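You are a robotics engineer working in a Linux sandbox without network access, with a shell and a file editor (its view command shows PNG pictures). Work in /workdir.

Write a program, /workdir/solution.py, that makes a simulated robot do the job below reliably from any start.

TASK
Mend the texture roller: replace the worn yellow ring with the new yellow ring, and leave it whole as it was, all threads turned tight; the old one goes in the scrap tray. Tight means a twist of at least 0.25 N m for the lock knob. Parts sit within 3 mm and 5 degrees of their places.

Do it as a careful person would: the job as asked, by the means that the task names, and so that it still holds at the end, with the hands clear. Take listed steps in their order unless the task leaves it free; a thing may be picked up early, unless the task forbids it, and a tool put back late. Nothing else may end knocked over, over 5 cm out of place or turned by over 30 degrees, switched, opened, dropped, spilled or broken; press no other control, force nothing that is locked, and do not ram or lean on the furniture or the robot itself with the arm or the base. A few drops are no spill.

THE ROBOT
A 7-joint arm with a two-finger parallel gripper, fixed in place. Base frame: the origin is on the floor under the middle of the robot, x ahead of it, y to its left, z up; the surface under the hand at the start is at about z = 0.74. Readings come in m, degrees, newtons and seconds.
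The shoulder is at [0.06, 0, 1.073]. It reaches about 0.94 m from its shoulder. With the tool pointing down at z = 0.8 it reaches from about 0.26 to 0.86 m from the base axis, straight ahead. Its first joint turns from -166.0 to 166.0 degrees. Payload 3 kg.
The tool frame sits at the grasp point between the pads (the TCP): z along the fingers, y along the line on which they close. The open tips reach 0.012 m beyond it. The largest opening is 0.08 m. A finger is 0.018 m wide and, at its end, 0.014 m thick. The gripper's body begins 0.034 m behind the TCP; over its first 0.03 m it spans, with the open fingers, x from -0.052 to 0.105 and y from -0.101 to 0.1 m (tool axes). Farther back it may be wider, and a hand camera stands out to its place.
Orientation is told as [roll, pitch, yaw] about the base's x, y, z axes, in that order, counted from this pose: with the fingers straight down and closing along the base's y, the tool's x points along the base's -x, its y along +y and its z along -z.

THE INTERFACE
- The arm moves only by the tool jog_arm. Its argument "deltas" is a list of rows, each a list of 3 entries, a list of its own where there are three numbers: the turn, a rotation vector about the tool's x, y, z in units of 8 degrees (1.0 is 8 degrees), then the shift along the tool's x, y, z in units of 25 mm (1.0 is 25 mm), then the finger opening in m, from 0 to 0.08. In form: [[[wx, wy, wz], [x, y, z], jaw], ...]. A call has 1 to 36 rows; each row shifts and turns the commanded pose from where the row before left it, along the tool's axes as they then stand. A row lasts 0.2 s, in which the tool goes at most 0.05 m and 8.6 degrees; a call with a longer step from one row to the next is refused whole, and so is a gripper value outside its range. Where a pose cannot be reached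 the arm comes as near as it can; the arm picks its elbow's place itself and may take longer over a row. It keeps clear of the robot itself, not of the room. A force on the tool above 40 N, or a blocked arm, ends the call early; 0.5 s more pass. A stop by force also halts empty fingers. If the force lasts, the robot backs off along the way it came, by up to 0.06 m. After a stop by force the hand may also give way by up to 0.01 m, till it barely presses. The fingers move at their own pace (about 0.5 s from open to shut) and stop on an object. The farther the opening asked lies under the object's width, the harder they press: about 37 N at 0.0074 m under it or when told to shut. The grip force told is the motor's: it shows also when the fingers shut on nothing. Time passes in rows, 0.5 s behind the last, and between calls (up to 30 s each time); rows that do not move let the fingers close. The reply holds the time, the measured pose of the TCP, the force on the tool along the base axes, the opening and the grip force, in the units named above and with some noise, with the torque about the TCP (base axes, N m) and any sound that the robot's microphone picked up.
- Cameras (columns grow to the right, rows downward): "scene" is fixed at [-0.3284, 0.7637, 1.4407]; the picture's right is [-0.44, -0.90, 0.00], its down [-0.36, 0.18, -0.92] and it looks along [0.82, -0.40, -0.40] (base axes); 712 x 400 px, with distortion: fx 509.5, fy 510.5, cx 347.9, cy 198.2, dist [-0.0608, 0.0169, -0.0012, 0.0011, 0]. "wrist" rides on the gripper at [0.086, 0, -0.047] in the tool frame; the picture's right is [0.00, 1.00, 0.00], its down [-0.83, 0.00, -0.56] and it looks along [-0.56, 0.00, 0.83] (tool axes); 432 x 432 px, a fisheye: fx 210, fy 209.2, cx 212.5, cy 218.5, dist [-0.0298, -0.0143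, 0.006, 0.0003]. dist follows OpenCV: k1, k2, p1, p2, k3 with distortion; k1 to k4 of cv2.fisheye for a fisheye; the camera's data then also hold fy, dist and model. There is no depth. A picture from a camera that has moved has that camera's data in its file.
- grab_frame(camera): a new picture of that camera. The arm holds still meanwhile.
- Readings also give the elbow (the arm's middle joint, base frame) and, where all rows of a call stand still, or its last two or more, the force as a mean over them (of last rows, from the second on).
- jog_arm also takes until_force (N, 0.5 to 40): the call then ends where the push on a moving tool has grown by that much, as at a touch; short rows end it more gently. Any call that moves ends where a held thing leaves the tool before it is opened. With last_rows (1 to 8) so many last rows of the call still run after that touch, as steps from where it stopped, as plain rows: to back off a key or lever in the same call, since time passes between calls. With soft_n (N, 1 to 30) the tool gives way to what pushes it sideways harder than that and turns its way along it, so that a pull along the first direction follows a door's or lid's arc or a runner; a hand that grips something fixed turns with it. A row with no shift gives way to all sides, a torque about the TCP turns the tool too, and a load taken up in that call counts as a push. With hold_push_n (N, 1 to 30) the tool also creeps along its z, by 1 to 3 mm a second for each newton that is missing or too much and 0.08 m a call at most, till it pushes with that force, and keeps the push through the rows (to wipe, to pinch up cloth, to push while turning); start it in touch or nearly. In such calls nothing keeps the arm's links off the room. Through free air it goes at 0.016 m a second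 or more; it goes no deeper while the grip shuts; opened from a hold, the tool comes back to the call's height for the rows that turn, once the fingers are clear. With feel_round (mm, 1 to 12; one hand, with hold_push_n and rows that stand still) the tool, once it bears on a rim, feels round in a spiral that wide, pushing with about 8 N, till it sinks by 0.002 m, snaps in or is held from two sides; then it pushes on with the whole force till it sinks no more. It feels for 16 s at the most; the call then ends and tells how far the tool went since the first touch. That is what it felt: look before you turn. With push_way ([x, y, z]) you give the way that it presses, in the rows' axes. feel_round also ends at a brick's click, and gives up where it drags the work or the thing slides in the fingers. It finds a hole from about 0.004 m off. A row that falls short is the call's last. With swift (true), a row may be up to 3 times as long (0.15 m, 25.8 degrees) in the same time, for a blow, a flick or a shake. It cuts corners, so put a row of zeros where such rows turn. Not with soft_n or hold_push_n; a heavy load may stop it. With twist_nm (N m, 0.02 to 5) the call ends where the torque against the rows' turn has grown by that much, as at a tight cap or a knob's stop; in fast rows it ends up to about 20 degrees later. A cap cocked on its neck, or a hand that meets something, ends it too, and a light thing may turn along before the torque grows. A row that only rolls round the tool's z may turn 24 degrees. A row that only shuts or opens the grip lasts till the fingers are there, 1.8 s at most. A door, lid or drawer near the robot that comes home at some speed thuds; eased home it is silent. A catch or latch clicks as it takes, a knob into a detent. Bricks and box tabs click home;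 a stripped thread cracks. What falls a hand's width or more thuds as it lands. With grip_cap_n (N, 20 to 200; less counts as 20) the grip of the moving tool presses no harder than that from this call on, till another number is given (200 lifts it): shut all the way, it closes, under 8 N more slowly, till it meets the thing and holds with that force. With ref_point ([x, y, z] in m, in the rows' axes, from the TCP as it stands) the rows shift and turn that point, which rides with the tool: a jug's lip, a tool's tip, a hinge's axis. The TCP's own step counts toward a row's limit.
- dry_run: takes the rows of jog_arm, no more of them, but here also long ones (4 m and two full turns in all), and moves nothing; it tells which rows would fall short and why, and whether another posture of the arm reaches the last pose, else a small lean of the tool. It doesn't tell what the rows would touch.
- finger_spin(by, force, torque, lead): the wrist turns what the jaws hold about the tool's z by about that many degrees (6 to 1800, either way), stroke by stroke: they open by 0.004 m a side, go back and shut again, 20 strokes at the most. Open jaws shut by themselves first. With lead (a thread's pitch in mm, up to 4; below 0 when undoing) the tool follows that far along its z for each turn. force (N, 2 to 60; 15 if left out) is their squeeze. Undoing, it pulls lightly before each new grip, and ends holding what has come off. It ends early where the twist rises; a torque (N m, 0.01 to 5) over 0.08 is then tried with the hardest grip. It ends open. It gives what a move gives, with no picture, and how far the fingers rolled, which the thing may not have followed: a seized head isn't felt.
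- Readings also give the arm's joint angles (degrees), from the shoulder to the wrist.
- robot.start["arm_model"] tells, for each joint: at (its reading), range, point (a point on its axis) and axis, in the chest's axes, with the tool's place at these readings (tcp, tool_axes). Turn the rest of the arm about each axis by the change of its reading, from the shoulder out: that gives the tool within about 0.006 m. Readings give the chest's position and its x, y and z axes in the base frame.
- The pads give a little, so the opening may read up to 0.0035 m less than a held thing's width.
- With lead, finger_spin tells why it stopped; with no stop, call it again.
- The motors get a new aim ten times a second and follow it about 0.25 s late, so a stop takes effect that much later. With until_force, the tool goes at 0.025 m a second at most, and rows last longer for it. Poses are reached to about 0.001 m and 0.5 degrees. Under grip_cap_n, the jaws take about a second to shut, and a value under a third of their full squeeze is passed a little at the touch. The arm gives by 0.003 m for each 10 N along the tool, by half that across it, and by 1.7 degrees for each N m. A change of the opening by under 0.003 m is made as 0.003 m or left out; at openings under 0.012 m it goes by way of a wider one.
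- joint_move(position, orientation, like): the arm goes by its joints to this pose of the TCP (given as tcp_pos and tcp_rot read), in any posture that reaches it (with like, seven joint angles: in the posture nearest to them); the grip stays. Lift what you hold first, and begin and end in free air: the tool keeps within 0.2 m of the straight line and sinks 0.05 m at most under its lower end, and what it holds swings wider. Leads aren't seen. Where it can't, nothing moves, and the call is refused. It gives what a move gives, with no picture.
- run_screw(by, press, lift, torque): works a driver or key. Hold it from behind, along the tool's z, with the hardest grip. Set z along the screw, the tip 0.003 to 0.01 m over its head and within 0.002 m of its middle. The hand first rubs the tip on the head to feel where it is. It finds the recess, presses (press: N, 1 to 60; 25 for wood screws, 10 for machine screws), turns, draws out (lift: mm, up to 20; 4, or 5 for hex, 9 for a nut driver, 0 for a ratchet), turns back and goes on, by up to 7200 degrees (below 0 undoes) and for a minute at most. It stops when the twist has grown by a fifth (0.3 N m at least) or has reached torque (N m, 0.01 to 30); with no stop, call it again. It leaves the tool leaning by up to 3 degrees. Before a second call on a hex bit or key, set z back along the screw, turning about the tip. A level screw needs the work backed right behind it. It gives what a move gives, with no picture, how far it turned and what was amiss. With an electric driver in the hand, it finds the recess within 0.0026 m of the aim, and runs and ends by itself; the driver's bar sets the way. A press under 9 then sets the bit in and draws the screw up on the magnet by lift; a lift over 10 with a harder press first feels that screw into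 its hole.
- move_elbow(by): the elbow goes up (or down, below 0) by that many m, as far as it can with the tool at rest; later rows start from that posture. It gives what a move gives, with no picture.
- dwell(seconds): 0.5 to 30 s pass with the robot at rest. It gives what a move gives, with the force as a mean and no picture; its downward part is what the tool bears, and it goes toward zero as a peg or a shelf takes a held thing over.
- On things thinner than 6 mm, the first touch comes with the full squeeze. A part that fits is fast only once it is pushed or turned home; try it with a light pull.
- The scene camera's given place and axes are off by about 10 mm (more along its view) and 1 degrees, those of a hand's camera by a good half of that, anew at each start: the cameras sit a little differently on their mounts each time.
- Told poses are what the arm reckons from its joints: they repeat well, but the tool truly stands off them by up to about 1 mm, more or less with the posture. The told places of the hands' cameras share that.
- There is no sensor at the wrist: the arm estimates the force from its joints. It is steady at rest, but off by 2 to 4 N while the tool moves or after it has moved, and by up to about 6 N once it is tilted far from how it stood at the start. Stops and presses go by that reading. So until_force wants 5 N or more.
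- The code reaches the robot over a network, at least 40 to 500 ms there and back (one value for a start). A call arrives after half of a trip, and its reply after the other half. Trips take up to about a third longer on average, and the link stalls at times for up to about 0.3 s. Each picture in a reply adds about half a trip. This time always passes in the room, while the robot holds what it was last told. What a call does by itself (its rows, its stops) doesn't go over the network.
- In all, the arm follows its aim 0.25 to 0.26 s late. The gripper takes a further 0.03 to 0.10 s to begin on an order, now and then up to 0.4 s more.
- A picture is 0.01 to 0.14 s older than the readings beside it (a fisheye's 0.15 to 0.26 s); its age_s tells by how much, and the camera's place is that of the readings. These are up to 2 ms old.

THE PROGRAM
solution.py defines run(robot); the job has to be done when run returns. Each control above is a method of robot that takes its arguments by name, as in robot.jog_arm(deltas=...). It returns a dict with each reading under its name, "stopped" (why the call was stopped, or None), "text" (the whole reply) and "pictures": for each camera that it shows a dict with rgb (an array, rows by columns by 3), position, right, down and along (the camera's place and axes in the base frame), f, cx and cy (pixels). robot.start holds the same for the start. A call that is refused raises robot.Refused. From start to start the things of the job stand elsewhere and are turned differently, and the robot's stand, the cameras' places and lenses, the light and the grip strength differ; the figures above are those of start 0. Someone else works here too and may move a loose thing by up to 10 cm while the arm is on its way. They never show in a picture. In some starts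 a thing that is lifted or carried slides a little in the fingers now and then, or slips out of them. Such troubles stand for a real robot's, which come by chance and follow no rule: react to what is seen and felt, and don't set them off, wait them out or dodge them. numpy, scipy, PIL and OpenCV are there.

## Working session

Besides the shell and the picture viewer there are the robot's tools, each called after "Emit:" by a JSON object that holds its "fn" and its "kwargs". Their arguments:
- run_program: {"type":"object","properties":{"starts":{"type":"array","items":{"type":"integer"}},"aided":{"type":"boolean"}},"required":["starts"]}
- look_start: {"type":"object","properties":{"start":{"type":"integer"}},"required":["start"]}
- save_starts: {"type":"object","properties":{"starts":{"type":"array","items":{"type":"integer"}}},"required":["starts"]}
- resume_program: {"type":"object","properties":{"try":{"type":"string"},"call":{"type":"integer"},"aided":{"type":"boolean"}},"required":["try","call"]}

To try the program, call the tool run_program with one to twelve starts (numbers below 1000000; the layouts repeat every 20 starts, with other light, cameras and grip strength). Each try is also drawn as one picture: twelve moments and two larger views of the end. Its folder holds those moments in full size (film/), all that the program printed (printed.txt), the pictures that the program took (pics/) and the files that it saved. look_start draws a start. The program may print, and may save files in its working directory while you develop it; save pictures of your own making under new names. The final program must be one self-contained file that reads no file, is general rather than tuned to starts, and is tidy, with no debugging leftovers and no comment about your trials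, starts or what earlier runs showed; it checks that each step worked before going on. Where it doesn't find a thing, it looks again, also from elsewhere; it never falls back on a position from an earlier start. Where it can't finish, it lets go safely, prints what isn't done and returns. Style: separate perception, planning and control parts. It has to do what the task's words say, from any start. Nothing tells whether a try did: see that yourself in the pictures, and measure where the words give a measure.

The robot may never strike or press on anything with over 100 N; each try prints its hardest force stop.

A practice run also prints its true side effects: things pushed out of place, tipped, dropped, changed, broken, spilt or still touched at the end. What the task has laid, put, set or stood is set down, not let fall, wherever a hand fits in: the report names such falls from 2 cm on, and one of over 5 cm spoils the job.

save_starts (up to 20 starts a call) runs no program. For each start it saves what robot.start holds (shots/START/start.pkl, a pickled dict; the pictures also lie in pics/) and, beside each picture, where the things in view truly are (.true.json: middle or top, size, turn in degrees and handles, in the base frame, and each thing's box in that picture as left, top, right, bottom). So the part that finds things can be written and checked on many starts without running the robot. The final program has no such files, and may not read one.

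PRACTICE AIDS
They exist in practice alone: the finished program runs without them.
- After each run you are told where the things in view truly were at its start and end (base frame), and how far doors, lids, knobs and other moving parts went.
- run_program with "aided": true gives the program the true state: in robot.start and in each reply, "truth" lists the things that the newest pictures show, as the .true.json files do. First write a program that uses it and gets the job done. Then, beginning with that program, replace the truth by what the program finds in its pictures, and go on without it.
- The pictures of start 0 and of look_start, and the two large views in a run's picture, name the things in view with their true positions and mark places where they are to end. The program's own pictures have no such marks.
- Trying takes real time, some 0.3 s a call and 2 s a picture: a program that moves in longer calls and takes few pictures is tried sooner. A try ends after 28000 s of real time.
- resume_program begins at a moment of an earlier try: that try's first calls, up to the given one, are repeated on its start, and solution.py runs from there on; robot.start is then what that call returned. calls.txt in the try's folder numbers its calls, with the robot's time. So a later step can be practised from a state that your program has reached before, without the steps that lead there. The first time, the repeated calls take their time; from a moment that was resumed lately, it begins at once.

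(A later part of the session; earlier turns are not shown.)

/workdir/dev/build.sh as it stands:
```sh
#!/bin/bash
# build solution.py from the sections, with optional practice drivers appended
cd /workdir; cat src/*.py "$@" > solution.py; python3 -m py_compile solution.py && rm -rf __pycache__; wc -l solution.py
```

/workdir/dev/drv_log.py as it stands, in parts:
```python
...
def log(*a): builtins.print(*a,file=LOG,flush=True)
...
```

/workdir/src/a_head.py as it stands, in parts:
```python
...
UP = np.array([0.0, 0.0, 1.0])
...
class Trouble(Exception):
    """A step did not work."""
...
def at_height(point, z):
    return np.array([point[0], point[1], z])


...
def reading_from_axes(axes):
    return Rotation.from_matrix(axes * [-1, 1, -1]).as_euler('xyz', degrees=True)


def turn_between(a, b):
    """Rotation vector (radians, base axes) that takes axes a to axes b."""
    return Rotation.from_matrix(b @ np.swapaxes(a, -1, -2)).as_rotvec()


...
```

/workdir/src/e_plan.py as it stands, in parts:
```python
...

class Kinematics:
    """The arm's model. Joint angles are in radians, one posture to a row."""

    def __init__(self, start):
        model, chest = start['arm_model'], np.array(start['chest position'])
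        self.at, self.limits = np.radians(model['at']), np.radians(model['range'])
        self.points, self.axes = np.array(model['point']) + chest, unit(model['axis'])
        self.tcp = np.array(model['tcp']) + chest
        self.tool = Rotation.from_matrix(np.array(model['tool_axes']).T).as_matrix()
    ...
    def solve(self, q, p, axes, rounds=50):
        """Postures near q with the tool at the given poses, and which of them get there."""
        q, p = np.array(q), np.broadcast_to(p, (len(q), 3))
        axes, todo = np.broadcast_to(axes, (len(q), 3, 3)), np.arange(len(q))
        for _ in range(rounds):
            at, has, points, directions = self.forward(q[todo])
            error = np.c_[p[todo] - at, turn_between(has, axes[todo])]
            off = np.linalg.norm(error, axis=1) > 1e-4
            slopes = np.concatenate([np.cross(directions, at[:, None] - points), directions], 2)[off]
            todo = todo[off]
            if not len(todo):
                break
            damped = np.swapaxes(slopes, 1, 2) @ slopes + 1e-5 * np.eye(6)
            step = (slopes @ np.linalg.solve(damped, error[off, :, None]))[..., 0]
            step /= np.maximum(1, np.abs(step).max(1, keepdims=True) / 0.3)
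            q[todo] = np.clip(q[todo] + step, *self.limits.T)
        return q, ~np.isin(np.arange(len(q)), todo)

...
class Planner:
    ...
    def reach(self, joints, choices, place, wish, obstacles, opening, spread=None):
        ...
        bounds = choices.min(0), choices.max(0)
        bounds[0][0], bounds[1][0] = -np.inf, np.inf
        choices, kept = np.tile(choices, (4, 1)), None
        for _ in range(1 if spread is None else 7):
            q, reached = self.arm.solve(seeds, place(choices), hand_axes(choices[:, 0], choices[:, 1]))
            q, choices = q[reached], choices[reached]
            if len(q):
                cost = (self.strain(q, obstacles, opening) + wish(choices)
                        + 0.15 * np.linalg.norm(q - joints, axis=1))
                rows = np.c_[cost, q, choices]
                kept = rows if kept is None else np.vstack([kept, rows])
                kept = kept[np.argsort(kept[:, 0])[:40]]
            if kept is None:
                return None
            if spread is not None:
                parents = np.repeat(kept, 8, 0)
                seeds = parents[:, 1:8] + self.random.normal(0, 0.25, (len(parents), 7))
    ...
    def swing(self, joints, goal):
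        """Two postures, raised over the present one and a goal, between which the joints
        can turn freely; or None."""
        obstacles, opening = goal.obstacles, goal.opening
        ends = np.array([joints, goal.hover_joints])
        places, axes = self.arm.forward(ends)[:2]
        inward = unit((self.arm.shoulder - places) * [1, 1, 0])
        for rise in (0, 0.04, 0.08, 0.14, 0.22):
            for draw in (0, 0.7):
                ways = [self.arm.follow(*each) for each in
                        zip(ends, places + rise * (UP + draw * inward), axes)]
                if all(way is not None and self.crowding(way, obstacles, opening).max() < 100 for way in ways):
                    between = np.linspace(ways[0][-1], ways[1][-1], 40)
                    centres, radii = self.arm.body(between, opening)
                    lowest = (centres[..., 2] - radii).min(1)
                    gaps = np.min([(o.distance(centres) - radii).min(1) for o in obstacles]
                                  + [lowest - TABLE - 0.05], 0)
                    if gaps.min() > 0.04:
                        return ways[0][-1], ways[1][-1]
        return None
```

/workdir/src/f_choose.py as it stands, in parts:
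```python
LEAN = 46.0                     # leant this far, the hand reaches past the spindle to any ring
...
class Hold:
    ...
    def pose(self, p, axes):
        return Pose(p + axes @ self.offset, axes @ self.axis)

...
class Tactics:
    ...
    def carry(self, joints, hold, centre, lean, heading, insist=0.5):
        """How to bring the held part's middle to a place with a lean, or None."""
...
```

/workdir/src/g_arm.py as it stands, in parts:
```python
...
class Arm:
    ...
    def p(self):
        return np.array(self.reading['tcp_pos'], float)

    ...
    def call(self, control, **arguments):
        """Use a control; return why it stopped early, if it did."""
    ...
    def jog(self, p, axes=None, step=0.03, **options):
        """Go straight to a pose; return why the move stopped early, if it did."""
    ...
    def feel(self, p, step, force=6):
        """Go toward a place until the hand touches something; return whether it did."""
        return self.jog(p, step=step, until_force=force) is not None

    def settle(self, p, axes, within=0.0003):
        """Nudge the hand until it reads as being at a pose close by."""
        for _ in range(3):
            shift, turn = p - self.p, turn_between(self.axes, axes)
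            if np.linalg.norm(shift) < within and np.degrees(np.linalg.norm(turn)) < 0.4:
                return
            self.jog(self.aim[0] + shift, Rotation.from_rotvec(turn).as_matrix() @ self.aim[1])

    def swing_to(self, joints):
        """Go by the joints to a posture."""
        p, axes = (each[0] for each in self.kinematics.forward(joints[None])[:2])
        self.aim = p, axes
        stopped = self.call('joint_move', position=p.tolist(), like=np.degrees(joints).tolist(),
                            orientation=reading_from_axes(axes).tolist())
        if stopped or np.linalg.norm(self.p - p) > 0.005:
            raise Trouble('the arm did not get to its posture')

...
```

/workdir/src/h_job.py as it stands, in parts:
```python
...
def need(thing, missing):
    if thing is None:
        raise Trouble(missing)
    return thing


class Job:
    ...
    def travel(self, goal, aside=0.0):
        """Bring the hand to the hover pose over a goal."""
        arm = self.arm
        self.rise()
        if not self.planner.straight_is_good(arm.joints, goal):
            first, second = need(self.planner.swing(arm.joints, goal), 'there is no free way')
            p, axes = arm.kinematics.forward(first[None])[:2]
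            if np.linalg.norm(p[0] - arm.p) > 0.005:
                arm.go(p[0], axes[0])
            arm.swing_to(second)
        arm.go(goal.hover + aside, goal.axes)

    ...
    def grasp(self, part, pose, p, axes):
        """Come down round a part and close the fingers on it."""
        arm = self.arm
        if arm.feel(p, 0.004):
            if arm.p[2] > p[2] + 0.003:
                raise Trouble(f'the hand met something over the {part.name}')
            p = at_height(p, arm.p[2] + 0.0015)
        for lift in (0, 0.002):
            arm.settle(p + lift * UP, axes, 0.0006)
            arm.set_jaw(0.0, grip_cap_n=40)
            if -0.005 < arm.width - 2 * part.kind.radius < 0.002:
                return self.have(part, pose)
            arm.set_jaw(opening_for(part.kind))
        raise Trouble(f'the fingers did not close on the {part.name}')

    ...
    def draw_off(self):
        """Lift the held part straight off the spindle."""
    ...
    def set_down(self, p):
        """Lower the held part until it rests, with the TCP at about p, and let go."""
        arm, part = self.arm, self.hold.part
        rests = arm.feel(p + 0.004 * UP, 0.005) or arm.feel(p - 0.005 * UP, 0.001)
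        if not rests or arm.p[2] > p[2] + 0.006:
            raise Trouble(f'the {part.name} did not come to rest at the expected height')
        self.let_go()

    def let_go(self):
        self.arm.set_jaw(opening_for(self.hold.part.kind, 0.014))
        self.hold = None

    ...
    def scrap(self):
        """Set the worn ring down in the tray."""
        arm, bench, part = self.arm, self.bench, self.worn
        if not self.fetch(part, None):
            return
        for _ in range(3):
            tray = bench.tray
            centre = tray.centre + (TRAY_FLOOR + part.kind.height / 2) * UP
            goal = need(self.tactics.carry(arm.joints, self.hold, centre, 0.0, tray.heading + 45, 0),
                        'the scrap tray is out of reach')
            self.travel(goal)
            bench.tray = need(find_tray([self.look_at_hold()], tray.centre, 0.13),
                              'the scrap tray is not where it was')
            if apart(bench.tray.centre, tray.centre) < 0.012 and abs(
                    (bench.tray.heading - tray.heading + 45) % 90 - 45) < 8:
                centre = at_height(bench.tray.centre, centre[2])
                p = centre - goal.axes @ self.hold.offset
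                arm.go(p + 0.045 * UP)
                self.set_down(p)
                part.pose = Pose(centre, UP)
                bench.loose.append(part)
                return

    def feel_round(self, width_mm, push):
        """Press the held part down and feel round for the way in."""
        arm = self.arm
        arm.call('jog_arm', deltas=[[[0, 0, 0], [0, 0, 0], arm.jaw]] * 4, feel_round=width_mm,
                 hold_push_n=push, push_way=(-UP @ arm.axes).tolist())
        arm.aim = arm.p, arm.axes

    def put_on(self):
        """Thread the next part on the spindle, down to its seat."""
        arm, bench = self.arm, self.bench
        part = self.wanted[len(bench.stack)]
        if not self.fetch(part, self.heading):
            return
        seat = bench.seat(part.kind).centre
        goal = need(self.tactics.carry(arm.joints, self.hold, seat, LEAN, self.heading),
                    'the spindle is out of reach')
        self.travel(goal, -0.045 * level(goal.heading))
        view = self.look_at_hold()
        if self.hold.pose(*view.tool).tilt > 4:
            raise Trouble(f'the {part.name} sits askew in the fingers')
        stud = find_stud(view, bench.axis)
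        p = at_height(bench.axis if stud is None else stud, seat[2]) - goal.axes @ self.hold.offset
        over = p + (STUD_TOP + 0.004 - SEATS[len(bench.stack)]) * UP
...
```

View /workdir/runs/009_start1/film.png

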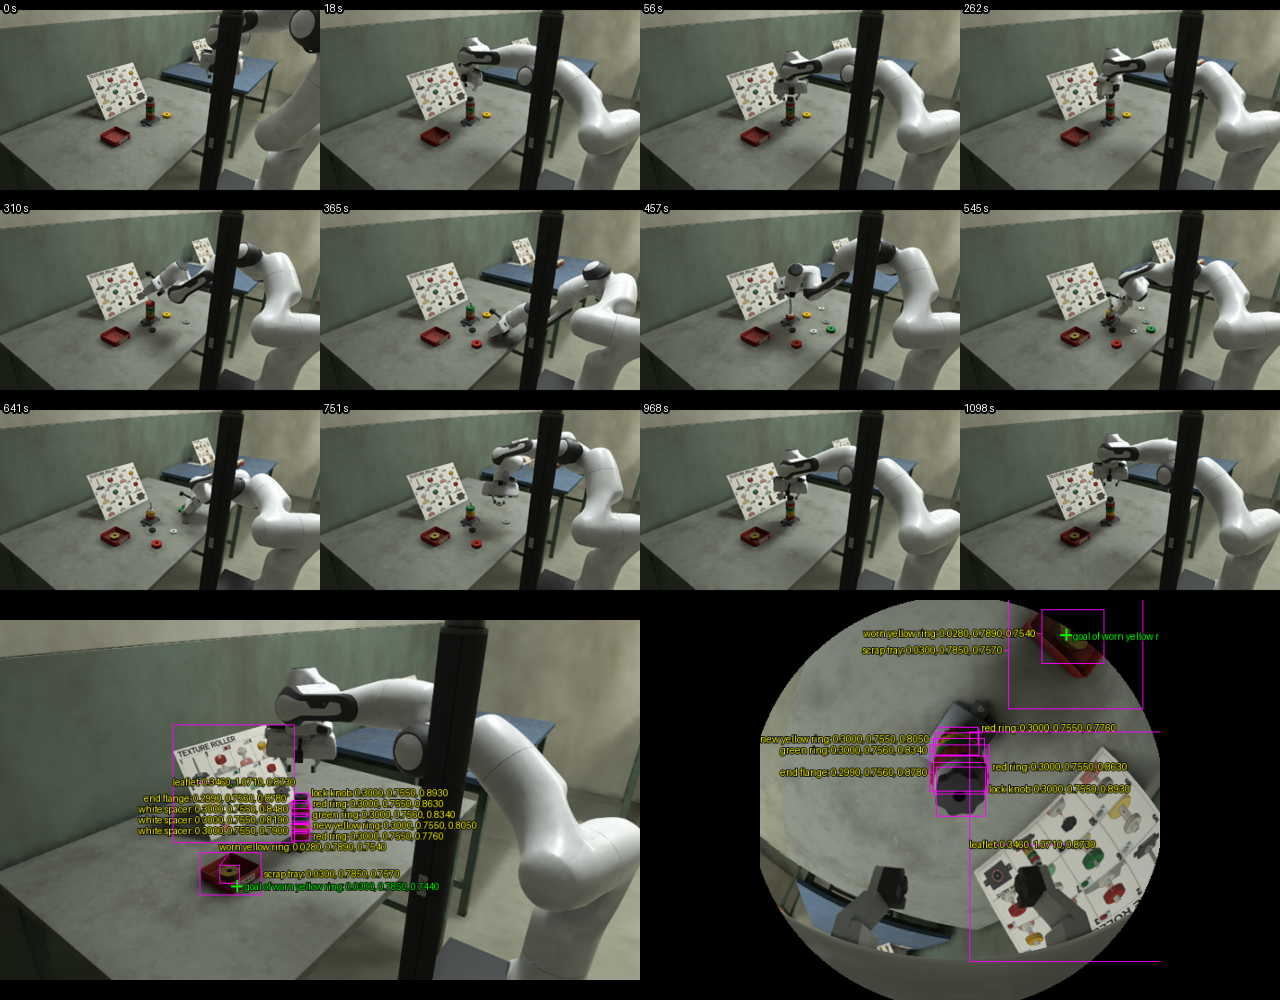

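```bash
cd /workdir && cat > dev/lg.sh <<'E'
#!/bin/bash
# lg.sh run first last : condensed log between call numbers
awk -v a=$2 -v b=$3 '/^[0-9]+ /{n=$1} n>=a && n<=b' /workdir/runs/$1/log.txt | sed "s/mean force: \[[^]]*\]//; s/the force on the tool changed by as much as was asked[^|]*/FORCE/; s/jog_ar //; s/{'until_force': \([0-9]*\)}/uf\1/; s/, /,/g" | grep -v "^-- call" | cut -c1-${4:-160}
E
chmod +x dev/lg.sh; dev/lg.sh 009_start1 245 345 | grep -v "^[0-9]* [0-9]*  t" ; echo; dev/lg.sh 009_start1 395 430 260
```

```text
245 12 uf6 t638 [0.5477,0.6658,0.7624] [0.2,46.0,-65.6] F [0.0,0.4,1.5] w 0.0543   
246 10 uf6 t640 [0.5484,0.6658,0.7591] [0.2,45.9,-65.7] F [-1.9,0.1,3.4] w 0.0543 stopped in row 8: FORCE
## put on the green ring
     plan grip h 90 lean 46 cost 0.39 [0.548  0.6647 0.7588] [39. 70. 22. 67. 47. 17. 88.]
252 PICTURE [38. 62. 22. 74. 46. 18. 92.]
253 16 uf6 t652 [0.5463,0.6643,0.7595] [0.0,46.0,-89.8] F [-0.2,-0.1,1.4] w 0.0794   
255 1 {'grip_cap_n': 40} t654 [0.5474,0.6661,0.7589] [0.0,46.0,-90.2] F [-1.3,-0.2,0.2] w 0.0541   
     plan carry h 120 lean 46 cost 2.74 [0.3014 0.7536 0.8429] [49. 56. 27. 82. 41. 25. 85.]
259 PICTURE [43. 41. 28. 93. 43. 31. 87.]
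     fit_disc look_at_hold green 0.62 moved [ 0.2 -0.5 -1.2] tilt 0.4 green ring err [-0.6 -0.5 -1.7] tilt 0
     fit_disc look_at_hold green 0.62 moved [ 0.  -0.1 -0. ] tilt 1.0 green ring err [-0.6 -0.5 -1.7] tilt 0
     find_stud None
265 36 uf6 t669 [0.3009,0.7543,0.8865] [-0.1,45.7,-60.0] F [-0.6,0.3,-0.5] w 0.0541 stopped in row 19: FORCE
266 4 {'feel_round': 4,'hold_push_n': 8} t674 [0.3013,0.7532,0.8428] [0.0,45.9,-60.0] F [-0.2,0.0,3.4] w 0.0541 stopped in row 4: it sank and bears again,or is 
267 2 uf6 t675 [0.3011,0.7533,0.8428] [0.0,46.0,-59.9] F [-1.3,-1.1,8.7] w 0.0541   
268 16 uf15 t679 [0.3009,0.7533,0.9178] [0.0,45.9,-59.9] F [-0.5,-0.7,-0.1] w 0.0541   
##   trouble: the green ring did not go down to its seat
## lay the green ring down
     plan spot h 120 lean 46 cost 0.68 [0.5494 0.6411 0.7588] [35. 75. 20. 54. 35. 49. 76.]
     plan carry h 120 lean 46 cost 0.14 [0.5492 0.642  0.7601] [35. 75. 20. 54. 35. 49. 77.]
273 PICTURE [34. 67. 20. 61. 35. 50. 78.]
     fit_disc look_at_hold green 0.68 moved [ 0.  -0.   0.2] tilt 0.1 green ring err [-0.6  0.3 -1. ] tilt 0
     fit_disc look_at_hold green 0.68 moved [-0.   0.1  0.3] tilt 1.0 green ring err [-0.6  0.4 -0.7] tilt 0
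274 12 uf6 t689 [0.5485,0.6428,0.7633] [0.0,46.1,-59.9] F [0.0,0.6,0.9] w 0.0541   
275 10 uf6 t691 [0.5489,0.6426,0.7589] [0.0,46.0,-59.9] F [-0.1,1.1,2.5] w 0.0541 stopped in row 9: FORCE
## put on the green ring
     plan grip h 120 lean 46 cost 0.30 [0.5494 0.6411 0.7588] [35. 75. 20. 54. 35. 49. 76.]
281 PICTURE [34. 67. 21. 61. 35. 50. 78.]
282 16 uf6 t702 [0.549,0.6419,0.7575] [-0.1,46.0,-59.9] F [0.1,0.6,2.4] w 0.0791   
284 1 {'grip_cap_n': 40} t705 [0.549,0.6421,0.7591] [0.0,46.0,-59.9] F [0.3,1.3,1.2] w 0.0541   
     plan carry h 135 lean 46 cost 2.67 [0.302  0.7536 0.8431] [48. 60. 26. 74. 34. 42. 80.]
288 PICTURE [42. 47. 27. 81. 35. 48. 82.]
     fit_disc look_at_hold green 0.61 moved [ 0.1 -0.3 -1.2] tilt 0.2 green ring err [-0.3 -0.4 -0.6] tilt 0
     fit_disc look_at_hold green 0.61 moved [ 0.1 -0.1 -0.2] tilt 0.7 green ring err [-0.2 -0.5 -0.7] tilt 0
     find_stud None
294 36 uf6 t719 [0.302,0.7539,0.8868] [0.0,46.1,-45.1] F [-1.6,-0.7,2.9] w 0.0541 stopped in row 20: FORCE
295 4 {'feel_round': 4,'hold_push_n': 8} t724 [0.3017,0.7534,0.8432] [0.0,46.1,-45.2] F [0.4,-0.1,3.6] w 0.0541 stopped in row 4: it sank and bears again,or is 
296 2 uf6 t725 [0.3018,0.7533,0.8432] [0.0,46.1,-45.2] F [0.4,-0.4,3.6] w 0.0541 stopped in row 2: FORCE
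## put on the top spacer
     plan grip h 165 lean 46 cost 0.42 [0.2864 0.5721 0.7563] [34. 54. 27. 97. 26. 53. 50.]
302 PICTURE [ 34.  46.  28. 101.  28.  57.  52.]
303 16 uf6 t737 [0.2869,0.5716,0.7557] [-0.3,46.0,-15.2] F [1.7,1.2,2.7] w 0.0642   
307 1 {'grip_cap_n': 40} t741 [0.287,0.5712,0.7568] [0.3,46.1,-14.8] F [-0.5,0.8,0.9] w 0.0377   
     plan carry h 45 lean 46 cost 3.22 [0.2979 0.7539 0.8608] [ 91.  52. -26.  88. -53.   7. -93.]
310 joint_move REFUSED it found no way there; nothing moved
##   trouble: joint_move was refused: it found no way there; nothing moved
## lay the top spacer down
     plan spot h 165 lean 46 cost 0.41 [0.2868 0.5948 0.7563] [37. 56. 27. 92. 26. 55. 52.]
     plan carry h 165 lean 46 cost 0.09 [0.2865 0.5946 0.7568] [37. 56. 27. 92. 26. 55. 52.]
##   trouble: the hand did not get to its place
## lay the top spacer down
     plan spot h 208 lean 46 cost 0.58 [0.2865 0.5489 0.7563] [38. 65. 32. 75. -4. 85. 37.]
     plan carry h 208 lean 46 cost 0.17 [0.2865 0.5486 0.7568] [38. 65. 32. 75. -4. 85. 37.]
312 joint_ 0  t751 [0.2868,0.548,0.9397] [0.2,46.2,28.4] F [2.0,-0.6,1.9] w 0.0377   [35. 47. 35. 78.  3. 98. 40.]
316 PICTURE [37. 58. 32. 78. -1. 88. 37.]
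     fit_disc look_at_hold pale 0.68 moved [ 0.1 -0.5  0.6] tilt 0.1 white spacer err [0.5 0.3 0.3] tilt 0
     fit_disc look_at_hold pale 0.67 moved [ 0.  -0.1  0.1] tilt 0.3 white spacer err [0.6 0.2 0.4] tilt 0
317 12 uf6 t759 [0.2863,0.5486,0.7598] [0.2,46.2,28.4] F [-0.2,1.0,2.5] w 0.0377   
318 10 uf6 t761 [0.2864,0.5489,0.7564] [0.2,46.2,28.4] F [-0.2,1.5,2.1] w 0.0377 stopped in row 8: FORCE
## put on the top spacer
     plan grip h 210 lean 46 cost 0.31 [0.2865 0.549  0.7563] [39. 65. 30. 74. -4. 86. 35.]
324 PICTURE [39. 58. 31. 77. -1. 90. 36.]
325 16 uf6 t772 [0.2869,0.549,0.7563] [-0.5,46.1,29.7] F [1.9,-0.1,2.1] w 0.0637   
326 1 {'grip_cap_n': 40} t774 [0.2869,0.549,0.7563] [-0.5,46.1,29.7] F [1.8,-0.1,2.3] w 0.038   
     plan carry h 45 lean 46 cost 3.22 [0.2979 0.7535 0.8603] [ 91.  52. -26.  88. -53.   7. -93.]
329 joint_move REFUSED it found no way there; nothing moved
##   trouble: joint_move was refused: it found no way there; nothing moved
## lay the top spacer down
     plan spot h 210 lean 46 cost 0.54 [0.2865 0.525  0.7563] [38. 61. 29. 81. -2. 83. 33.]
     plan carry h 210 lean 46 cost 0.08 [0.2866 0.525  0.7563] [38. 61. 29. 81. -2. 83. 33.]
##   trouble: the hand did not get to its place
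## lay the top spacer down
     plan spot h 235 lean 46 cost 0.60 [0.3096 0.5259 0.7563] [ 46.  66.  26.  66. -15.  97.  16.]
     plan carry h 235 lean 46 cost 0.14 [0.3097 0.526  0.7563] [ 46.  67.  26.  66. -15.  98.  16.]
334 PICTURE [ 48.  59.  22.  70. -10. 101.  15.]
     fit_disc look_at_hold pale 0.73 moved [-0.  -0.3  0.4] tilt 0.2 white spacer err [0.8 0.6 0.3] tilt 0
     fit_disc look_at_hold pale 0.73 moved [-0.  0. -0.] tilt 1.4 white spacer err [0.8 0.6 0.2] tilt 0
335 12 uf6 t788 [0.3091,0.5266,0.7602] [-0.2,46.1,54.9] F [0.8,0.3,0.0] w 0.038   
336 10 uf6 t790 [0.3095,0.5268,0.7562] [-0.3,46.1,54.9] F [-0.3,0.9,1.8] w 0.038 stopped in row 9: FORCE
## put on the top spacer
     plan grip h -120 lean 46 cost 0.31 [0.3094 0.5261 0.7563] [ 50.  66.  21.  66. -14.  98.  11.]
342 PICTURE [ 49.  59.  22.  69. -12. 101.  12.]
343 16 uf6 t801 [0.3092,0.5253,0.7559] [0.4,46.0,60.3] F [1.3,0.4,1.6] w 0.0639   

395 1  t881 [0.2978,0.7533,0.9153] [0.2,45.9,-134.9] F [-1.4,0.1,-1.9] w 0.046   
396 16 uf6 t885 [0.297,0.7533,0.8895] [-0.2,46.2,-135.2] F [-0.5,-0.2,0.7] w 0.046 stopped in row 16: FORCE
397 1  t886 [0.297,0.7533,0.8895] [-0.2,46.2,-135.2] F [-0.7,0.2,0.4] w 0.0621   
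## put on the lock knob
     plan grip h -105 lean 0 cost 0.32 [0.2117 0.6717 0.756 ] [ 48.  58.  35.  89. -42.  47.  25.]
398 2  t887 [0.2972,0.753,0.9395] [-0.2,46.1,-135.2] F [-1.8,0.4,-0.5] w 0.0651   
399 22  t892 [0.2114,0.6714,0.94] [0.1,0.1,75.1] F [-1.5,0.6,2.2] w 0.0651   
400 5  t893 [0.2112,0.6718,0.816] [0.1,0.2,75.3] F [-0.3,1.0,0.7] w 0.0651   
402 PICTURE [ 52.  49.  31.  92. -31.  48.  19.]
     fit_disc confirm black 0.08 moved [-1.3 -4.9  0. ] tilt 0.0 lock knob err [ 26.4 -80.3   0. ] tilt 0
     find_lying black [(array([0.184 ,0.7474,0.75  ]),0.48)]
## put on the lock knob
     plan grip h -150 lean 0 cost 0.33 [0.184  0.7474 0.756 ] [ 68.  66.  20.  65. -23.  53.  61.]
403 5  t899 [0.2121,0.6708,0.9399] [0.2,0.2,75.3] F [0.2,-1.7,-1.3] w 0.0651   
404 7  t901 [0.1838,0.7464,0.9395] [-0.1,0.0,30.1] F [-0.3,-1.1,0.2] w 0.0651   
405 5  t903 [0.1838,0.7473,0.8165] [0.0,-0.1,30.2] F [-0.5,1.7,0.8] w 0.0651   
407 PICTURE [ 65.  59.  24.  68. -25.  57.  61.]
408 16 uf6 t908 [0.1834,0.7473,0.7558] [0.0,-0.1,30.2] F [0.1,0.1,1.6] w 0.0651   
409 1  t909 [0.1844,0.7464,0.756] [0.0,-0.1,30.2] F [0.1,-0.3,1.9] w 0.0651   
410 1 {'grip_cap_n': 40} t911 [0.1844,0.7466,0.7559] [0.0,0.3,29.7] F [0.0,1.1,0.8] w 0.0384   
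411 7  t913 [0.1848,0.7459,0.9403] [-0.1,0.3,29.7] F [1.6,-0.3,-0.3] w 0.0384   
     plan carry h -150 lean 0 cost 1.22 [0.3004 0.7557 0.9109] [ 61.  62.  24.  48. -22.  73.  50.]
412 4  t914 [0.3005,0.757,0.94] [0.0,0.2,29.9] F [-0.6,0.0,0.2] w 0.0384   
414 PICTURE [ 63.  61.  22.  44. -20.  77.  48.]
     fit_disc look_at_hold black 0.48 moved [ 1.5  0.6 -0.5] tilt 0.2 lock knob err [ 1.8  1.3 -0.6] tilt 0
     fit_disc look_at_hold black 0.15 moved [3.4 1.3 0.5] tilt 12.7 lock knob err [ 5.2  2.6 -0.1] tilt 0
415 1  t917 [0.299,0.7557,0.9151] [0.0,0.2,29.8] F [0.3,-0.2,1.0] w 0.0384   
416 1  t918 [0.2989,0.7557,0.9153] [0.0,0.2,29.8] F [0.2,0.0,1.2] w 0.0384   
417 1  t919 [0.2993,0.7548,0.9158] [0.0,-0.3,29.9] F [-1.0,-0.6,-0.2] w 0.0384   
418 1  t920 [0.2983,0.7551,0.9146] [0.0,0.2,29.4] F [0.1,0.0,-0.5] w 0.0384   
419 12 uf6 t922 [0.2984,0.7549,0.9102] [0.0,0.2,29.3] F [0.3,0.9,1.2] w 0.0384 stopped in row 11: FORCE
420 4 {'feel_round': 4,'hold_push_n': 8} t928 [0.3001,0.7551,0.9075] [0.5,-0.4,29.3] F [-0.5,0.2,0.2] w 0.0384 stopped in row 4: it sank and bears again,or is held from two sides; the commanded pose is now the measured one |the tool went since the first touch:
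421 finger 0 {'by': 540.0,'lead': 1.5,'force': 25,'torque': 0.5} t968 [0.2994,0.7545,0.9055] [0.5,-0.5,28.0] F [-0.3,2.0,-0.1] w 0.0587  |fingers rolled: 540.0|strokes: 4 [ 66.  59.  11.  52. -10.  69.  48.]
## turn the lock knob tight
422 1 uf8 t969 [0.2999,0.7556,0.9024] [-0.1,0.2,28.1] F [-1.0,0.6,0.3] w 0.0587   
423 1  t970 [0.2997,0.7559,0.9022] [-0.1,0.2,28.0] F [-1.8,0.4,0.6] w 0.0587   
424 1  t970 [0.2997,0.7558,0.9025] [0.0,-0.3,28.0] F [0.0,-1.7,-0.1] w 0.0587   
425 1  t971 [0.3002,0.7552,0.9016] [0.4,0.3,28.0] F [-0.3,-1.0,0.3] w 0.0587   
426 finger 0 {'by': 900.0,'lead': 1.5,'force': 25,'torque': 0.5} t1034 [0.2996,0.7549,0.8976] [0.2,-0.8,26.9] F [-1.0,-0.4,-0.3] w 0.0587  |fingers rolled: 900.0|strokes: 6 [69. 59.  7. 52. -7. 68. 48.]
427 2 uf8 t1036 [0.3,0.7553,0.902] [0.1,0.0,26.9] F [-0.9,0.7,-1.2] w 0.0587   
428 finger 0 {'by': 900.0,'lead': 1.5,'force': 25,'torque': 0.5} t1096 [0.2993,0.7547,0.8998] [0.1,-0.3,33.3] F [0.9,0.3,0.2] w 0.0587 the twist at the wrist rose to the torque asked for |fingers rolled: 731.0|strokes: 6 [68. 60.  8. 51. -7. 70. 42.]
429 2  t1097 [0.2995,0.7546,0.9401] [0.1,-0.3,33.4] F [-0.2,0.2,0.3] w 0.0587   
430 2  t1098 [0.3,0.7546,0.9893] [0.1,-0.3,33.4] F [-1.5,0.5,-0.3] w 0.0587   
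## done
```

```bash
cd /workdir && python3 - <<'E'
def sub(f,a,b,n=1):
    s=open(f).read(); assert s.count(a)>=1,(f,a); open(f,'w').write(s.replace(a,b) if n==0 else s.replace(a,b,n))
# limit-aware solver
sub('src/e_plan.py','''            damped = np.swapaxes(slopes, 1, 2) @ slopes + 1e-5 * np.eye(6)
            step = (slopes @ np.linalg.solve(damped, error[off, :, None]))[..., 0]
''','''            step = least_step(slopes, error[off])
            barred = np.where(step < 0, q[todo] <= self.limits[:, 0], q[todo] >= self.limits[:, 1])
            if barred.any():
                step = least_step(slopes * ~barred[..., None], error[off])
''')
sub('src/e_plan.py','''class Kinematics:''','''def least_step(slopes, error):
    """The smallest joint steps that make up for errors of the tool's pose."""
    damped = np.swapaxes(slopes, 1, 2) @ slopes + 1e-5 * np.eye(6)
    return (slopes @ np.linalg.solve(damped, error[..., None]))[..., 0]


class Kinematics:''')
sub('src/e_plan.py','''        """Two postures, raised over the present one and a goal, between which the joints
        can turn freely; or None."""''','''        """Postures through which the joints can turn freely, from over the present one to over
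        a goal; or None."""''')
sub('src/e_plan.py','''                        return ways[0][-1], ways[1][-1]
''','''                        stages = int(np.degrees(np.abs(between[-1] - between[0]).max()) / 50) + 1
                        return np.linspace(between[0], between[-1], stages + 1)
''')
sub('src/e_plan.py',"+ 0.15 * np.linalg.norm(q - joints, axis=1))","+ 0.25 * np.linalg.norm(q - joints, axis=1))")
sub('src/h_job.py',"first, second = need(self.planner.swing","first, *stages = need(self.planner.swing")
sub('src/h_job.py',"            arm.swing_to(second)\n","            for posture in stages:\n                arm.swing_to(posture)\n")
sub('src/g_arm.py','''        self.aim = p, axes
        stopped = self.call('joint_move', position=p.tolist(), like=np.degrees(joints).tolist(),
                            orientation=reading_from_axes(axes).tolist())
''','''        stopped = self.call('joint_move', position=p.tolist(), like=np.degrees(joints).tolist(),
                            orientation=reading_from_axes(axes).tolist())
        self.aim = self.p, self.axes
''')
sub('src/g_arm.py','''    def settle(self, p, axes, within=0.0003):
        """Nudge the hand until it reads as being at a pose close by."""
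        for _ in range(3):
            shift, turn = p - self.p, turn_between(self.axes, axes)
            if np.linalg.norm(shift) < within and np.degrees(np.linalg.norm(turn)) < 0.4:
                return
            self.jog(self.aim[0] + shift, Rotation.from_rotvec(turn).as_matrix() @ self.aim[1])
''','''    def settle(self, p, axes):
        """Nudge the hand until it reads as being at a pose close by."""
        for gain in (1, 0.5, 0.5):
            shift, turn = p - self.p, turn_between(self.axes, axes)
            if np.linalg.norm(shift) < 0.0008 and np.degrees(np.linalg.norm(turn)) < 0.6:
                return
            self.jog(self.aim[0] + gain * shift,
                     Rotation.from_rotvec(gain * turn).as_matrix() @ self.aim[1])
''')
sub('src/h_job.py',"arm.settle(p + lift * UP, axes, 0.0006)","arm.settle(p + lift * UP, axes)")
sub('src/h_job.py',"arm.feel(p - 0.005 * UP, 0.001)","arm.feel(p - 0.01 * UP, 0.001)")
sub('src/h_job.py','''        for _ in range(3):
            touched = arm.feel(at_height(arm.aim[0], p[2] - 0.004), 0.002)
            if touched and arm.p[2] < p[2] + 0.003:
                self.let_go()
                bench.stack.append(part)
                return
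            if not touched:
                break
            self.feel_round(4, 8)
        self.draw_off()
        raise Trouble(f'the {part.name} did not go down to its seat')
''','''        arm.feel(at_height(arm.aim[0], p[2] - 0.008), 0.002)
        for _ in range(4):
            if arm.p[2] > p[2] + 0.003:
                self.feel_round(4, 8)
        if abs(arm.p[2] - p[2]) > 0.003:
            self.draw_off()
            raise Trouble(f'the {part.name} did not go down to its seat')
        self.let_go()
        bench.stack.append(part)
''')
sub('src/h_job.py',"self.tactics.carry(arm.joints, self.hold, seat, LEAN, self.heading),","self.tactics.carry(arm.joints, self.hold, seat, LEAN, self.heading, 0.1),")
E
dev/build.sh dev/drv_log.py
```

```text
1660 solution.py
```

Emit:
{"fn": "run_program", "kwargs": {"starts": [18,0,5,9,10,13,15,4], "aided": true}}

```text
start 18: the program ran to its end; ended at 394 s after 102 calls; force stops 0; side effects: roll spacer5 is still touched; picture: runs/010_start18/film.png
truly, at the start (base frame, m): red ring middle [0.655, 0.05, 0.776], turned -90.0 degrees; white spacer middle [0.655, 0.05, 0.79], turned -90.0 degrees; new yellow ring middle [0.819, -0.015, 0.75], turned 102.0 degrees; white spacer middle [0.655, 0.05, 0.819], turned -90.0 degrees; green ring middle [0.655, 0.05, 0.834], turned -90.0 degrees; white spacer middle [0.655, 0.05, 0.848], turned -90.0 degrees; red ring middle [0.655, 0.05, 0.863], turned -90.0 degrees; end flange middle [0.655, 0.05, 0.878], turned -90.0 degrees; lock knob middle [0.655, 0.05, 0.893], turned -90.0 degrees; worn yellow ring middle [0.655, 0.05, 0.805], turned -90.0 degrees; scrap tray top [0.685, 0.32, 0.744], turned -90.0 degrees
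truly, at the end (base frame, m): red ring middle [0.655, 0.05, 0.776], turned -90.0 degrees; white spacer middle [0.655, 0.05, 0.79], turned -90.0 degrees; new yellow ring middle [0.819, -0.015, 0.75], turned 102.0 degrees; white spacer middle [0.655, 0.05, 0.819], turned -90.0 degrees; green ring middle [0.655, 0.05, 0.834], turned -90.0 degrees; white spacer middle [0.471, -0.007, 0.977], turned -90.0 degrees; red ring middle [0.544, -0.015, 0.75], turned -90.0 degrees; end flange middle [0.736, -0.111, 0.745], turned -90.0 degrees; lock knob middle [0.543, 0.178, 0.75], turned 171.0 degrees; worn yellow ring middle [0.655, 0.05, 0.805], turned -90.0 degrees; scrap tray top [0.685, 0.32, 0.744], turned -90.0 degrees
  trouble: the upper red ring did not come to rest at the expected height
  trouble: the hand did not get to its place
  trouble: the hand did not get to its place
  trouble: the hand did not get to its place
  trouble: the hand did not get to its place
  trouble: the hand did not get to its place
  trouble: the hand did not get to its place
  trouble: the hand did not get to its place
  trouble: the hand did not get to its place
not done: lay the top spacer down

start 0: the program ran to its end; ended at 940 s after 315 calls; force stops 0; side effects: none; picture: runs/010_start0/film.png
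truly, at the start (base frame, m): red ring middle [0.781, 0.216, 0.776], turned -45.0 degrees; new yellow ring middle [0.865, 0.35, 0.75], turned 142.0 degrees; white spacer middle [0.781, 0.216, 0.819], turned -45.0 degrees; green ring middle [0.781, 0.216, 0.834], turned -45.0 degrees; white spacer middle [0.781, 0.216, 0.848], turned -45.0 degrees; red ring middle [0.781, 0.216, 0.863], turned -45.0 degrees; end flange middle [0.781, 0.216, 0.878], turned -45.0 degrees; lock knob middle [0.781, 0.216, 0.893], turned -45.0 degrees; worn yellow ring middle [0.781, 0.216, 0.805], turned -45.0 degrees; scrap tray top [0.612, 0.428, 0.744], turned -45.0 degrees
truly, at the end (base frame, m): red ring middle [0.781, 0.216, 0.776], turned -45.0 degrees; white spacer middle [0.781, 0.216, 0.79], turned -45.0 degrees; new yellow ring middle [0.782, 0.215, 0.805], turned 86.0 degrees; white spacer middle [0.782, 0.215, 0.819], turned -14.0 degrees; green ring middle [0.781, 0.215, 0.834], turned -45.0 degrees; white spacer middle [0.782, 0.216, 0.848], turned -49.0 degrees; red ring middle [0.781, 0.215, 0.863], turned -45.0 degrees; end flange middle [0.781, 0.215, 0.878], turned -45.0 degrees; lock knob middle [0.781, 0.216, 0.893], turned -60.0 degrees; worn yellow ring middle [0.613, 0.426, 0.754], turned -45.0 degrees; scrap tray top [0.612, 0.428, 0.744], turned -45.0 degrees; scrap tray middle [0.612, 0.428, 0.757], turned -45.0 degrees; leaflet middle [1.066, 0.521, 0.873], turned -46.0 degrees
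done

start 5: the program ran to its end; ended at 482 s after 148 calls; force stops 0; side effects: roll worn is still touched; picture: runs/010_start5/film.png
truly, at the start (base frame, m): red ring middle [0.35, 0.655, 0.776], turned 0.0 degrees; white spacer middle [0.35, 0.655, 0.79], turned 0.0 degrees; new yellow ring middle [0.323, 0.771, 0.75], turned 64.0 degrees; white spacer middle [0.35, 0.655, 0.819], turned 0.0 degrees; green ring middle [0.35, 0.655, 0.834], turned 0.0 degrees; white spacer middle [0.35, 0.655, 0.848], turned 0.0 degrees; red ring middle [0.35, 0.655, 0.863], turned 0.0 degrees; end flange middle [0.35, 0.655, 0.878], turned 0.0 degrees; lock knob middle [0.35, 0.655, 0.893], turned 0.0 degrees; worn yellow ring middle [0.35, 0.655, 0.805], turned 0.0 degrees; scrap tray top [0.08, 0.685, 0.744], turned 0.0 degrees
truly, at the end (base frame, m): red ring middle [0.349, 0.655, 0.776], turned 0.0 degrees; white spacer middle [0.349, 0.655, 0.79], turned 0.0 degrees; new yellow ring middle [0.323, 0.771, 0.75], turned 64.0 degrees; white spacer middle [0.237, 0.592, 0.744], turned 2.0 degrees; green ring middle [0.38, 0.399, 0.75], turned -15.0 degrees; white spacer middle [0.309, 0.474, 0.744], turned 1.0 degrees; red ring middle [0.141, 0.495, 0.75], turned 40.0 degrees; end flange middle [0.453, 0.47, 0.745], turned 0.0 degrees; lock knob middle [0.454, 0.567, 0.75], turned 50.0 degrees; worn yellow ring middle [0.349, 0.657, 0.982], turned 0.0 degrees; scrap tray top [0.08, 0.685, 0.744], turned 0.0 degrees; scrap tray middle [0.08, 0.685, 0.757], turned 0.0 degrees; leaflet middle [0.44, 0.97, 0.873], turned 10.0 degrees
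  trouble: joint_move was refused: it found no way there; nothing moved
  trouble: joint_move was refused: it found no way there; nothing moved
  trouble: joint_move was refused: it found no way there; nothing moved
  trouble: joint_move was refused: it found no way there; nothing moved
  trouble: joint_move was refused: it found no way there; nothing moved
  trouble: joint_move was refused: it found no way there; nothing moved
  trouble: joint_move was refused: it found no way there; nothing moved
  trouble: joint_move was refused: it found no way there; nothing moved
  trouble: joint_move was refused: it found no way there; nothing moved
not done: lay the worn yellow ring down

start 9: the program ran to its end; ended at 950 s after 290 calls; force stops 0; side effects: none; picture: runs/010_start9/film.png
truly, at the start (base frame, m): red ring middle [0.569, 0.428, 0.776], turned -45.0 degrees; white spacer middle [0.569, 0.428, 0.79], turned -45.0 degrees; new yellow ring middle [0.683, 0.363, 0.75], turned 106.0 degrees; white spacer middle [0.569, 0.428, 0.819], turned -45.0 degrees; green ring middle [0.569, 0.428, 0.834], turned -45.0 degrees; white spacer middle [0.569, 0.428, 0.848], turned -45.0 degrees; red ring middle [0.569, 0.428, 0.863], turned -45.0 degrees; end flange middle [0.569, 0.428, 0.878], turned -45.0 degrees; lock knob middle [0.569, 0.428, 0.893], turned -45.0 degrees; worn yellow ring middle [0.569, 0.428, 0.805], turned -45.0 degrees; scrap tray top [0.4, 0.64, 0.744], turned -45.0 degrees
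truly, at the end (base frame, m): red ring middle [0.569, 0.428, 0.776], turned -45.0 degrees; white spacer middle [0.569, 0.428, 0.79], turned -45.0 degrees; new yellow ring middle [0.569, 0.428, 0.805], turned 121.0 degrees; white spacer middle [0.57, 0.427, 0.819], turned -46.0 degrees; green ring middle [0.569, 0.428, 0.834], turned -45.0 degrees; white spacer middle [0.569, 0.428, 0.848], turned -59.0 degrees; red ring middle [0.569, 0.427, 0.863], turned -15.0 degrees; end flange middle [0.569, 0.427, 0.878], turned -45.0 degrees; lock knob middle [0.569, 0.428, 0.893], turned -36.0 degrees; worn yellow ring middle [0.398, 0.64, 0.754], turned -35.0 degrees; scrap tray top [0.4, 0.64, 0.744], turned -45.0 degrees; leaflet middle [0.757, 0.664, 0.873], turned -55.0 degrees; scrap tray middle [0.4, 0.64, 0.757], turned -45.0 degrees
done

start 10: the program ran to its end; ended at 1010 s after 368 calls; force stops 0; side effects: none; picture: runs/010_start10/film.png
truly, at the start (base frame, m): red ring middle [0.3, 0.705, 0.776], turned 0.0 degrees; white spacer middle [0.3, 0.705, 0.79], turned 0.0 degrees; new yellow ring middle [0.365, 0.823, 0.75], turned 114.0 degrees; white spacer middle [0.3, 0.705, 0.819], turned 0.0 degrees; green ring middle [0.3, 0.705, 0.834], turned 0.0 degrees; white spacer middle [0.3, 0.705, 0.848], turned 0.0 degrees; red ring middle [0.3, 0.705, 0.863], turned 0.0 degrees; end flange middle [0.3, 0.705, 0.878], turned 0.0 degrees; lock knob middle [0.3, 0.705, 0.893], turned 0.0 degrees; worn yellow ring middle [0.3, 0.705, 0.805], turned 0.0 degrees; scrap tray top [0.03, 0.735, 0.744], turned 0.0 degrees
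truly, at the end (base frame, m): red ring middle [0.3, 0.706, 0.776], turned 0.0 degrees; white spacer middle [0.3, 0.706, 0.79], turned 0.0 degrees; new yellow ring middle [0.3, 0.705, 0.805], turned 86.0 degrees; white spacer middle [0.299, 0.705, 0.819], turned -1.0 degrees; green ring middle [0.299, 0.706, 0.834], turned -60.0 degrees; white spacer middle [0.3, 0.705, 0.848], turned 0.0 degrees; red ring middle [0.3, 0.706, 0.863], turned -4.0 degrees; end flange middle [0.299, 0.705, 0.878], turned 2.0 degrees; lock knob middle [0.3, 0.705, 0.893], turned 10.0 degrees; worn yellow ring middle [0.028, 0.736, 0.754], turned 76.0 degrees; scrap tray top [0.03, 0.735, 0.744], turned 0.0 degrees; scrap tray middle [0.03, 0.735, 0.757], turned 0.0 degrees; leaflet middle [0.183, 1.035, 0.873], turned 6.0 degrees
  trouble: the part has left the fingers
look for the end flange
done

start 13: the program ran to its end; ended at 1003 s after 342 calls; force stops 0; side effects: none; picture: runs/010_start13/film.png
truly, at the start (base frame, m): red ring middle [0.3, 0.655, 0.776], turned 0.0 degrees; white spacer middle [0.3, 0.655, 0.79], turned 0.0 degrees; white spacer middle [0.3, 0.655, 0.819], turned 0.0 degrees; green ring middle [0.3, 0.655, 0.834], turned 0.0 degrees; white spacer middle [0.3, 0.655, 0.848], turned 0.0 degrees; red ring middle [0.3, 0.655, 0.863], turned 0.0 degrees; end flange middle [0.3, 0.655, 0.878], turned 0.0 degrees; lock knob middle [0.3, 0.655, 0.893], turned 0.0 degrees; worn yellow ring middle [0.3, 0.655, 0.805], turned 0.0 degrees; scrap tray top [0.03, 0.685, 0.744], turned 0.0 degrees; scrap tray middle [0.03, 0.685, 0.757], turned 0.0 degrees
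truly, at the end (base frame, m): red ring middle [0.3, 0.655, 0.776], turned 0.0 degrees; white spacer middle [0.3, 0.655, 0.79], turned 0.0 degrees; new yellow ring middle [0.299, 0.655, 0.805], turned -120.0 degrees; white spacer middle [0.299, 0.656, 0.819], turned -15.0 degrees; green ring middle [0.3, 0.656, 0.834], turned 0.0 degrees; white spacer middle [0.3, 0.656, 0.848], turned 0.0 degrees; red ring middle [0.299, 0.655, 0.863], turned -1.0 degrees; end flange middle [0.299, 0.656, 0.878], turned 15.0 degrees; lock knob middle [0.3, 0.655, 0.893], turned -20.0 degrees; worn yellow ring middle [0.028, 0.685, 0.754], turned -150.0 degrees; scrap tray top [0.03, 0.685, 0.744], turned 0.0 degrees; leaflet middle [0.308, 0.963, 0.873], turned 13.0 degrees; scrap tray middle [0.03, 0.685, 0.757], turned 0.0 degrees
  trouble: the part has left the fingers
look for the upper red ring
  trouble: the hand met something over the middle spacer
done

start 15: the program ran to its end; ended at 963 s after 318 calls; force stops 0; side effects: none; picture: runs/010_start15/film.png
truly, at the start (base frame, m): red ring middle [0.322, -0.746, 0.776], turned -135.0 degrees; white spacer middle [0.322, -0.746, 0.79], turned -135.0 degrees; new yellow ring middle [0.448, -0.79, 0.75], turned -4.0 degrees; white spacer middle [0.322, -0.746, 0.819], turned -135.0 degrees; green ring middle [0.322, -0.746, 0.834], turned -135.0 degrees; white spacer middle [0.322, -0.746, 0.848], turned -135.0 degrees; red ring middle [0.322, -0.746, 0.863], turned -135.0 degrees; end flange middle [0.322, -0.746, 0.878], turned -135.0 degrees; lock knob middle [0.322, -0.746, 0.893], turned -135.0 degrees; worn yellow ring middle [0.322, -0.746, 0.805], turned -135.0 degrees; scrap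 tray top [0.534, -0.576, 0.744], turned -135.0 degrees
truly, at the end (base frame, m): red ring middle [0.322, -0.746, 0.776], turned -135.0 degrees; white spacer middle [0.322, -0.746, 0.79], turned -135.0 degrees; new yellow ring middle [0.322, -0.746, 0.805], turned -62.0 degrees; white spacer middle [0.322, -0.745, 0.819], turned -121.0 degrees; green ring middle [0.322, -0.746, 0.834], turned -140.0 degrees; white spacer middle [0.322, -0.745, 0.848], turned -135.0 degrees; red ring middle [0.322, -0.746, 0.863], turned -134.0 degrees; end flange middle [0.323, -0.746, 0.878], turned -135.0 degrees; lock knob middle [0.322, -0.746, 0.893], turned -157.0 degrees; worn yellow ring middle [0.534, -0.574, 0.754], turned 180.0 degrees; scrap tray top [0.534, -0.576, 0.744], turned -135.0 degrees; scrap tray middle [0.534, -0.576, 0.757], turned -135.0 degrees; leaflet middle [0.64, -0.942, 0.873], turned -124.0 degrees
done

start 4: the program ran to its end; ended at 2178 s after 471 calls; force stops 0; side effects: none; picture: runs/010_start4/film.png
truly, at the start (base frame, m): red ring middle [0.322, -0.534, 0.776], turned -135.0 degrees; white spacer middle [0.322, -0.534, 0.79], turned -135.0 degrees; new yellow ring middle [0.368, -0.654, 0.75], turned 145.0 degrees; white spacer middle [0.322, -0.534, 0.819], turned -135.0 degrees; green ring middle [0.322, -0.534, 0.834], turned -135.0 degrees; white spacer middle [0.322, -0.534, 0.848], turned -135.0 degrees; red ring middle [0.322, -0.534, 0.863], turned -135.0 degrees; end flange middle [0.322, -0.534, 0.878], turned -135.0 degrees; lock knob middle [0.322, -0.534, 0.893], turned -135.0 degrees; worn yellow ring middle [0.322, -0.534, 0.805], turned -135.0 degrees; scrap tray top [0.534,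 -0.364, 0.744], turned -135.0 degrees
truly, at the end (base frame, m): red ring middle [0.322, -0.534, 0.776], turned -135.0 degrees; white spacer middle [0.322, -0.534, 0.79], turned -135.0 degrees; new yellow ring middle [0.322, -0.533, 0.805], turned 160.0 degrees; white spacer middle [0.321, -0.534, 0.819], turned -138.0 degrees; green ring middle [0.321, -0.534, 0.834], turned -140.0 degrees; white spacer middle [0.322, -0.534, 0.848], turned -128.0 degrees; red ring middle [0.322, -0.534, 0.863], turned -164.0 degrees; end flange middle [0.322, -0.534, 0.878], turned -169.0 degrees; lock knob middle [0.321, -0.534, 0.893], turned -98.0 degrees; worn yellow ring middle [0.533, -0.361, 0.754], turned 65.0 degrees; scrap tray top [0.534, -0.364, 0.744], turned -135.0 degrees; scrap tray middle [0.534, -0.364, 0.757], turned -135.0 degrees; leaflet middle [0.588, -0.816, 0.873], turned -149.0 degrees
  trouble: the part has left the fingers
look for the end flange
  trouble: the part has left the fingers
look for the worn yellow ring
  trouble: the part has left the fingers
look for the lock knob
  trouble: the lock knob did not meet the stud
  trouble: the lock knob did not meet the stud
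  trouble: the lock knob did not meet the stud
  trouble: the lock knob does not get tight
  trouble: the lock knob does not get tight
  trouble: the lock knob does not get tight
not done: turn the lock knob tight
```

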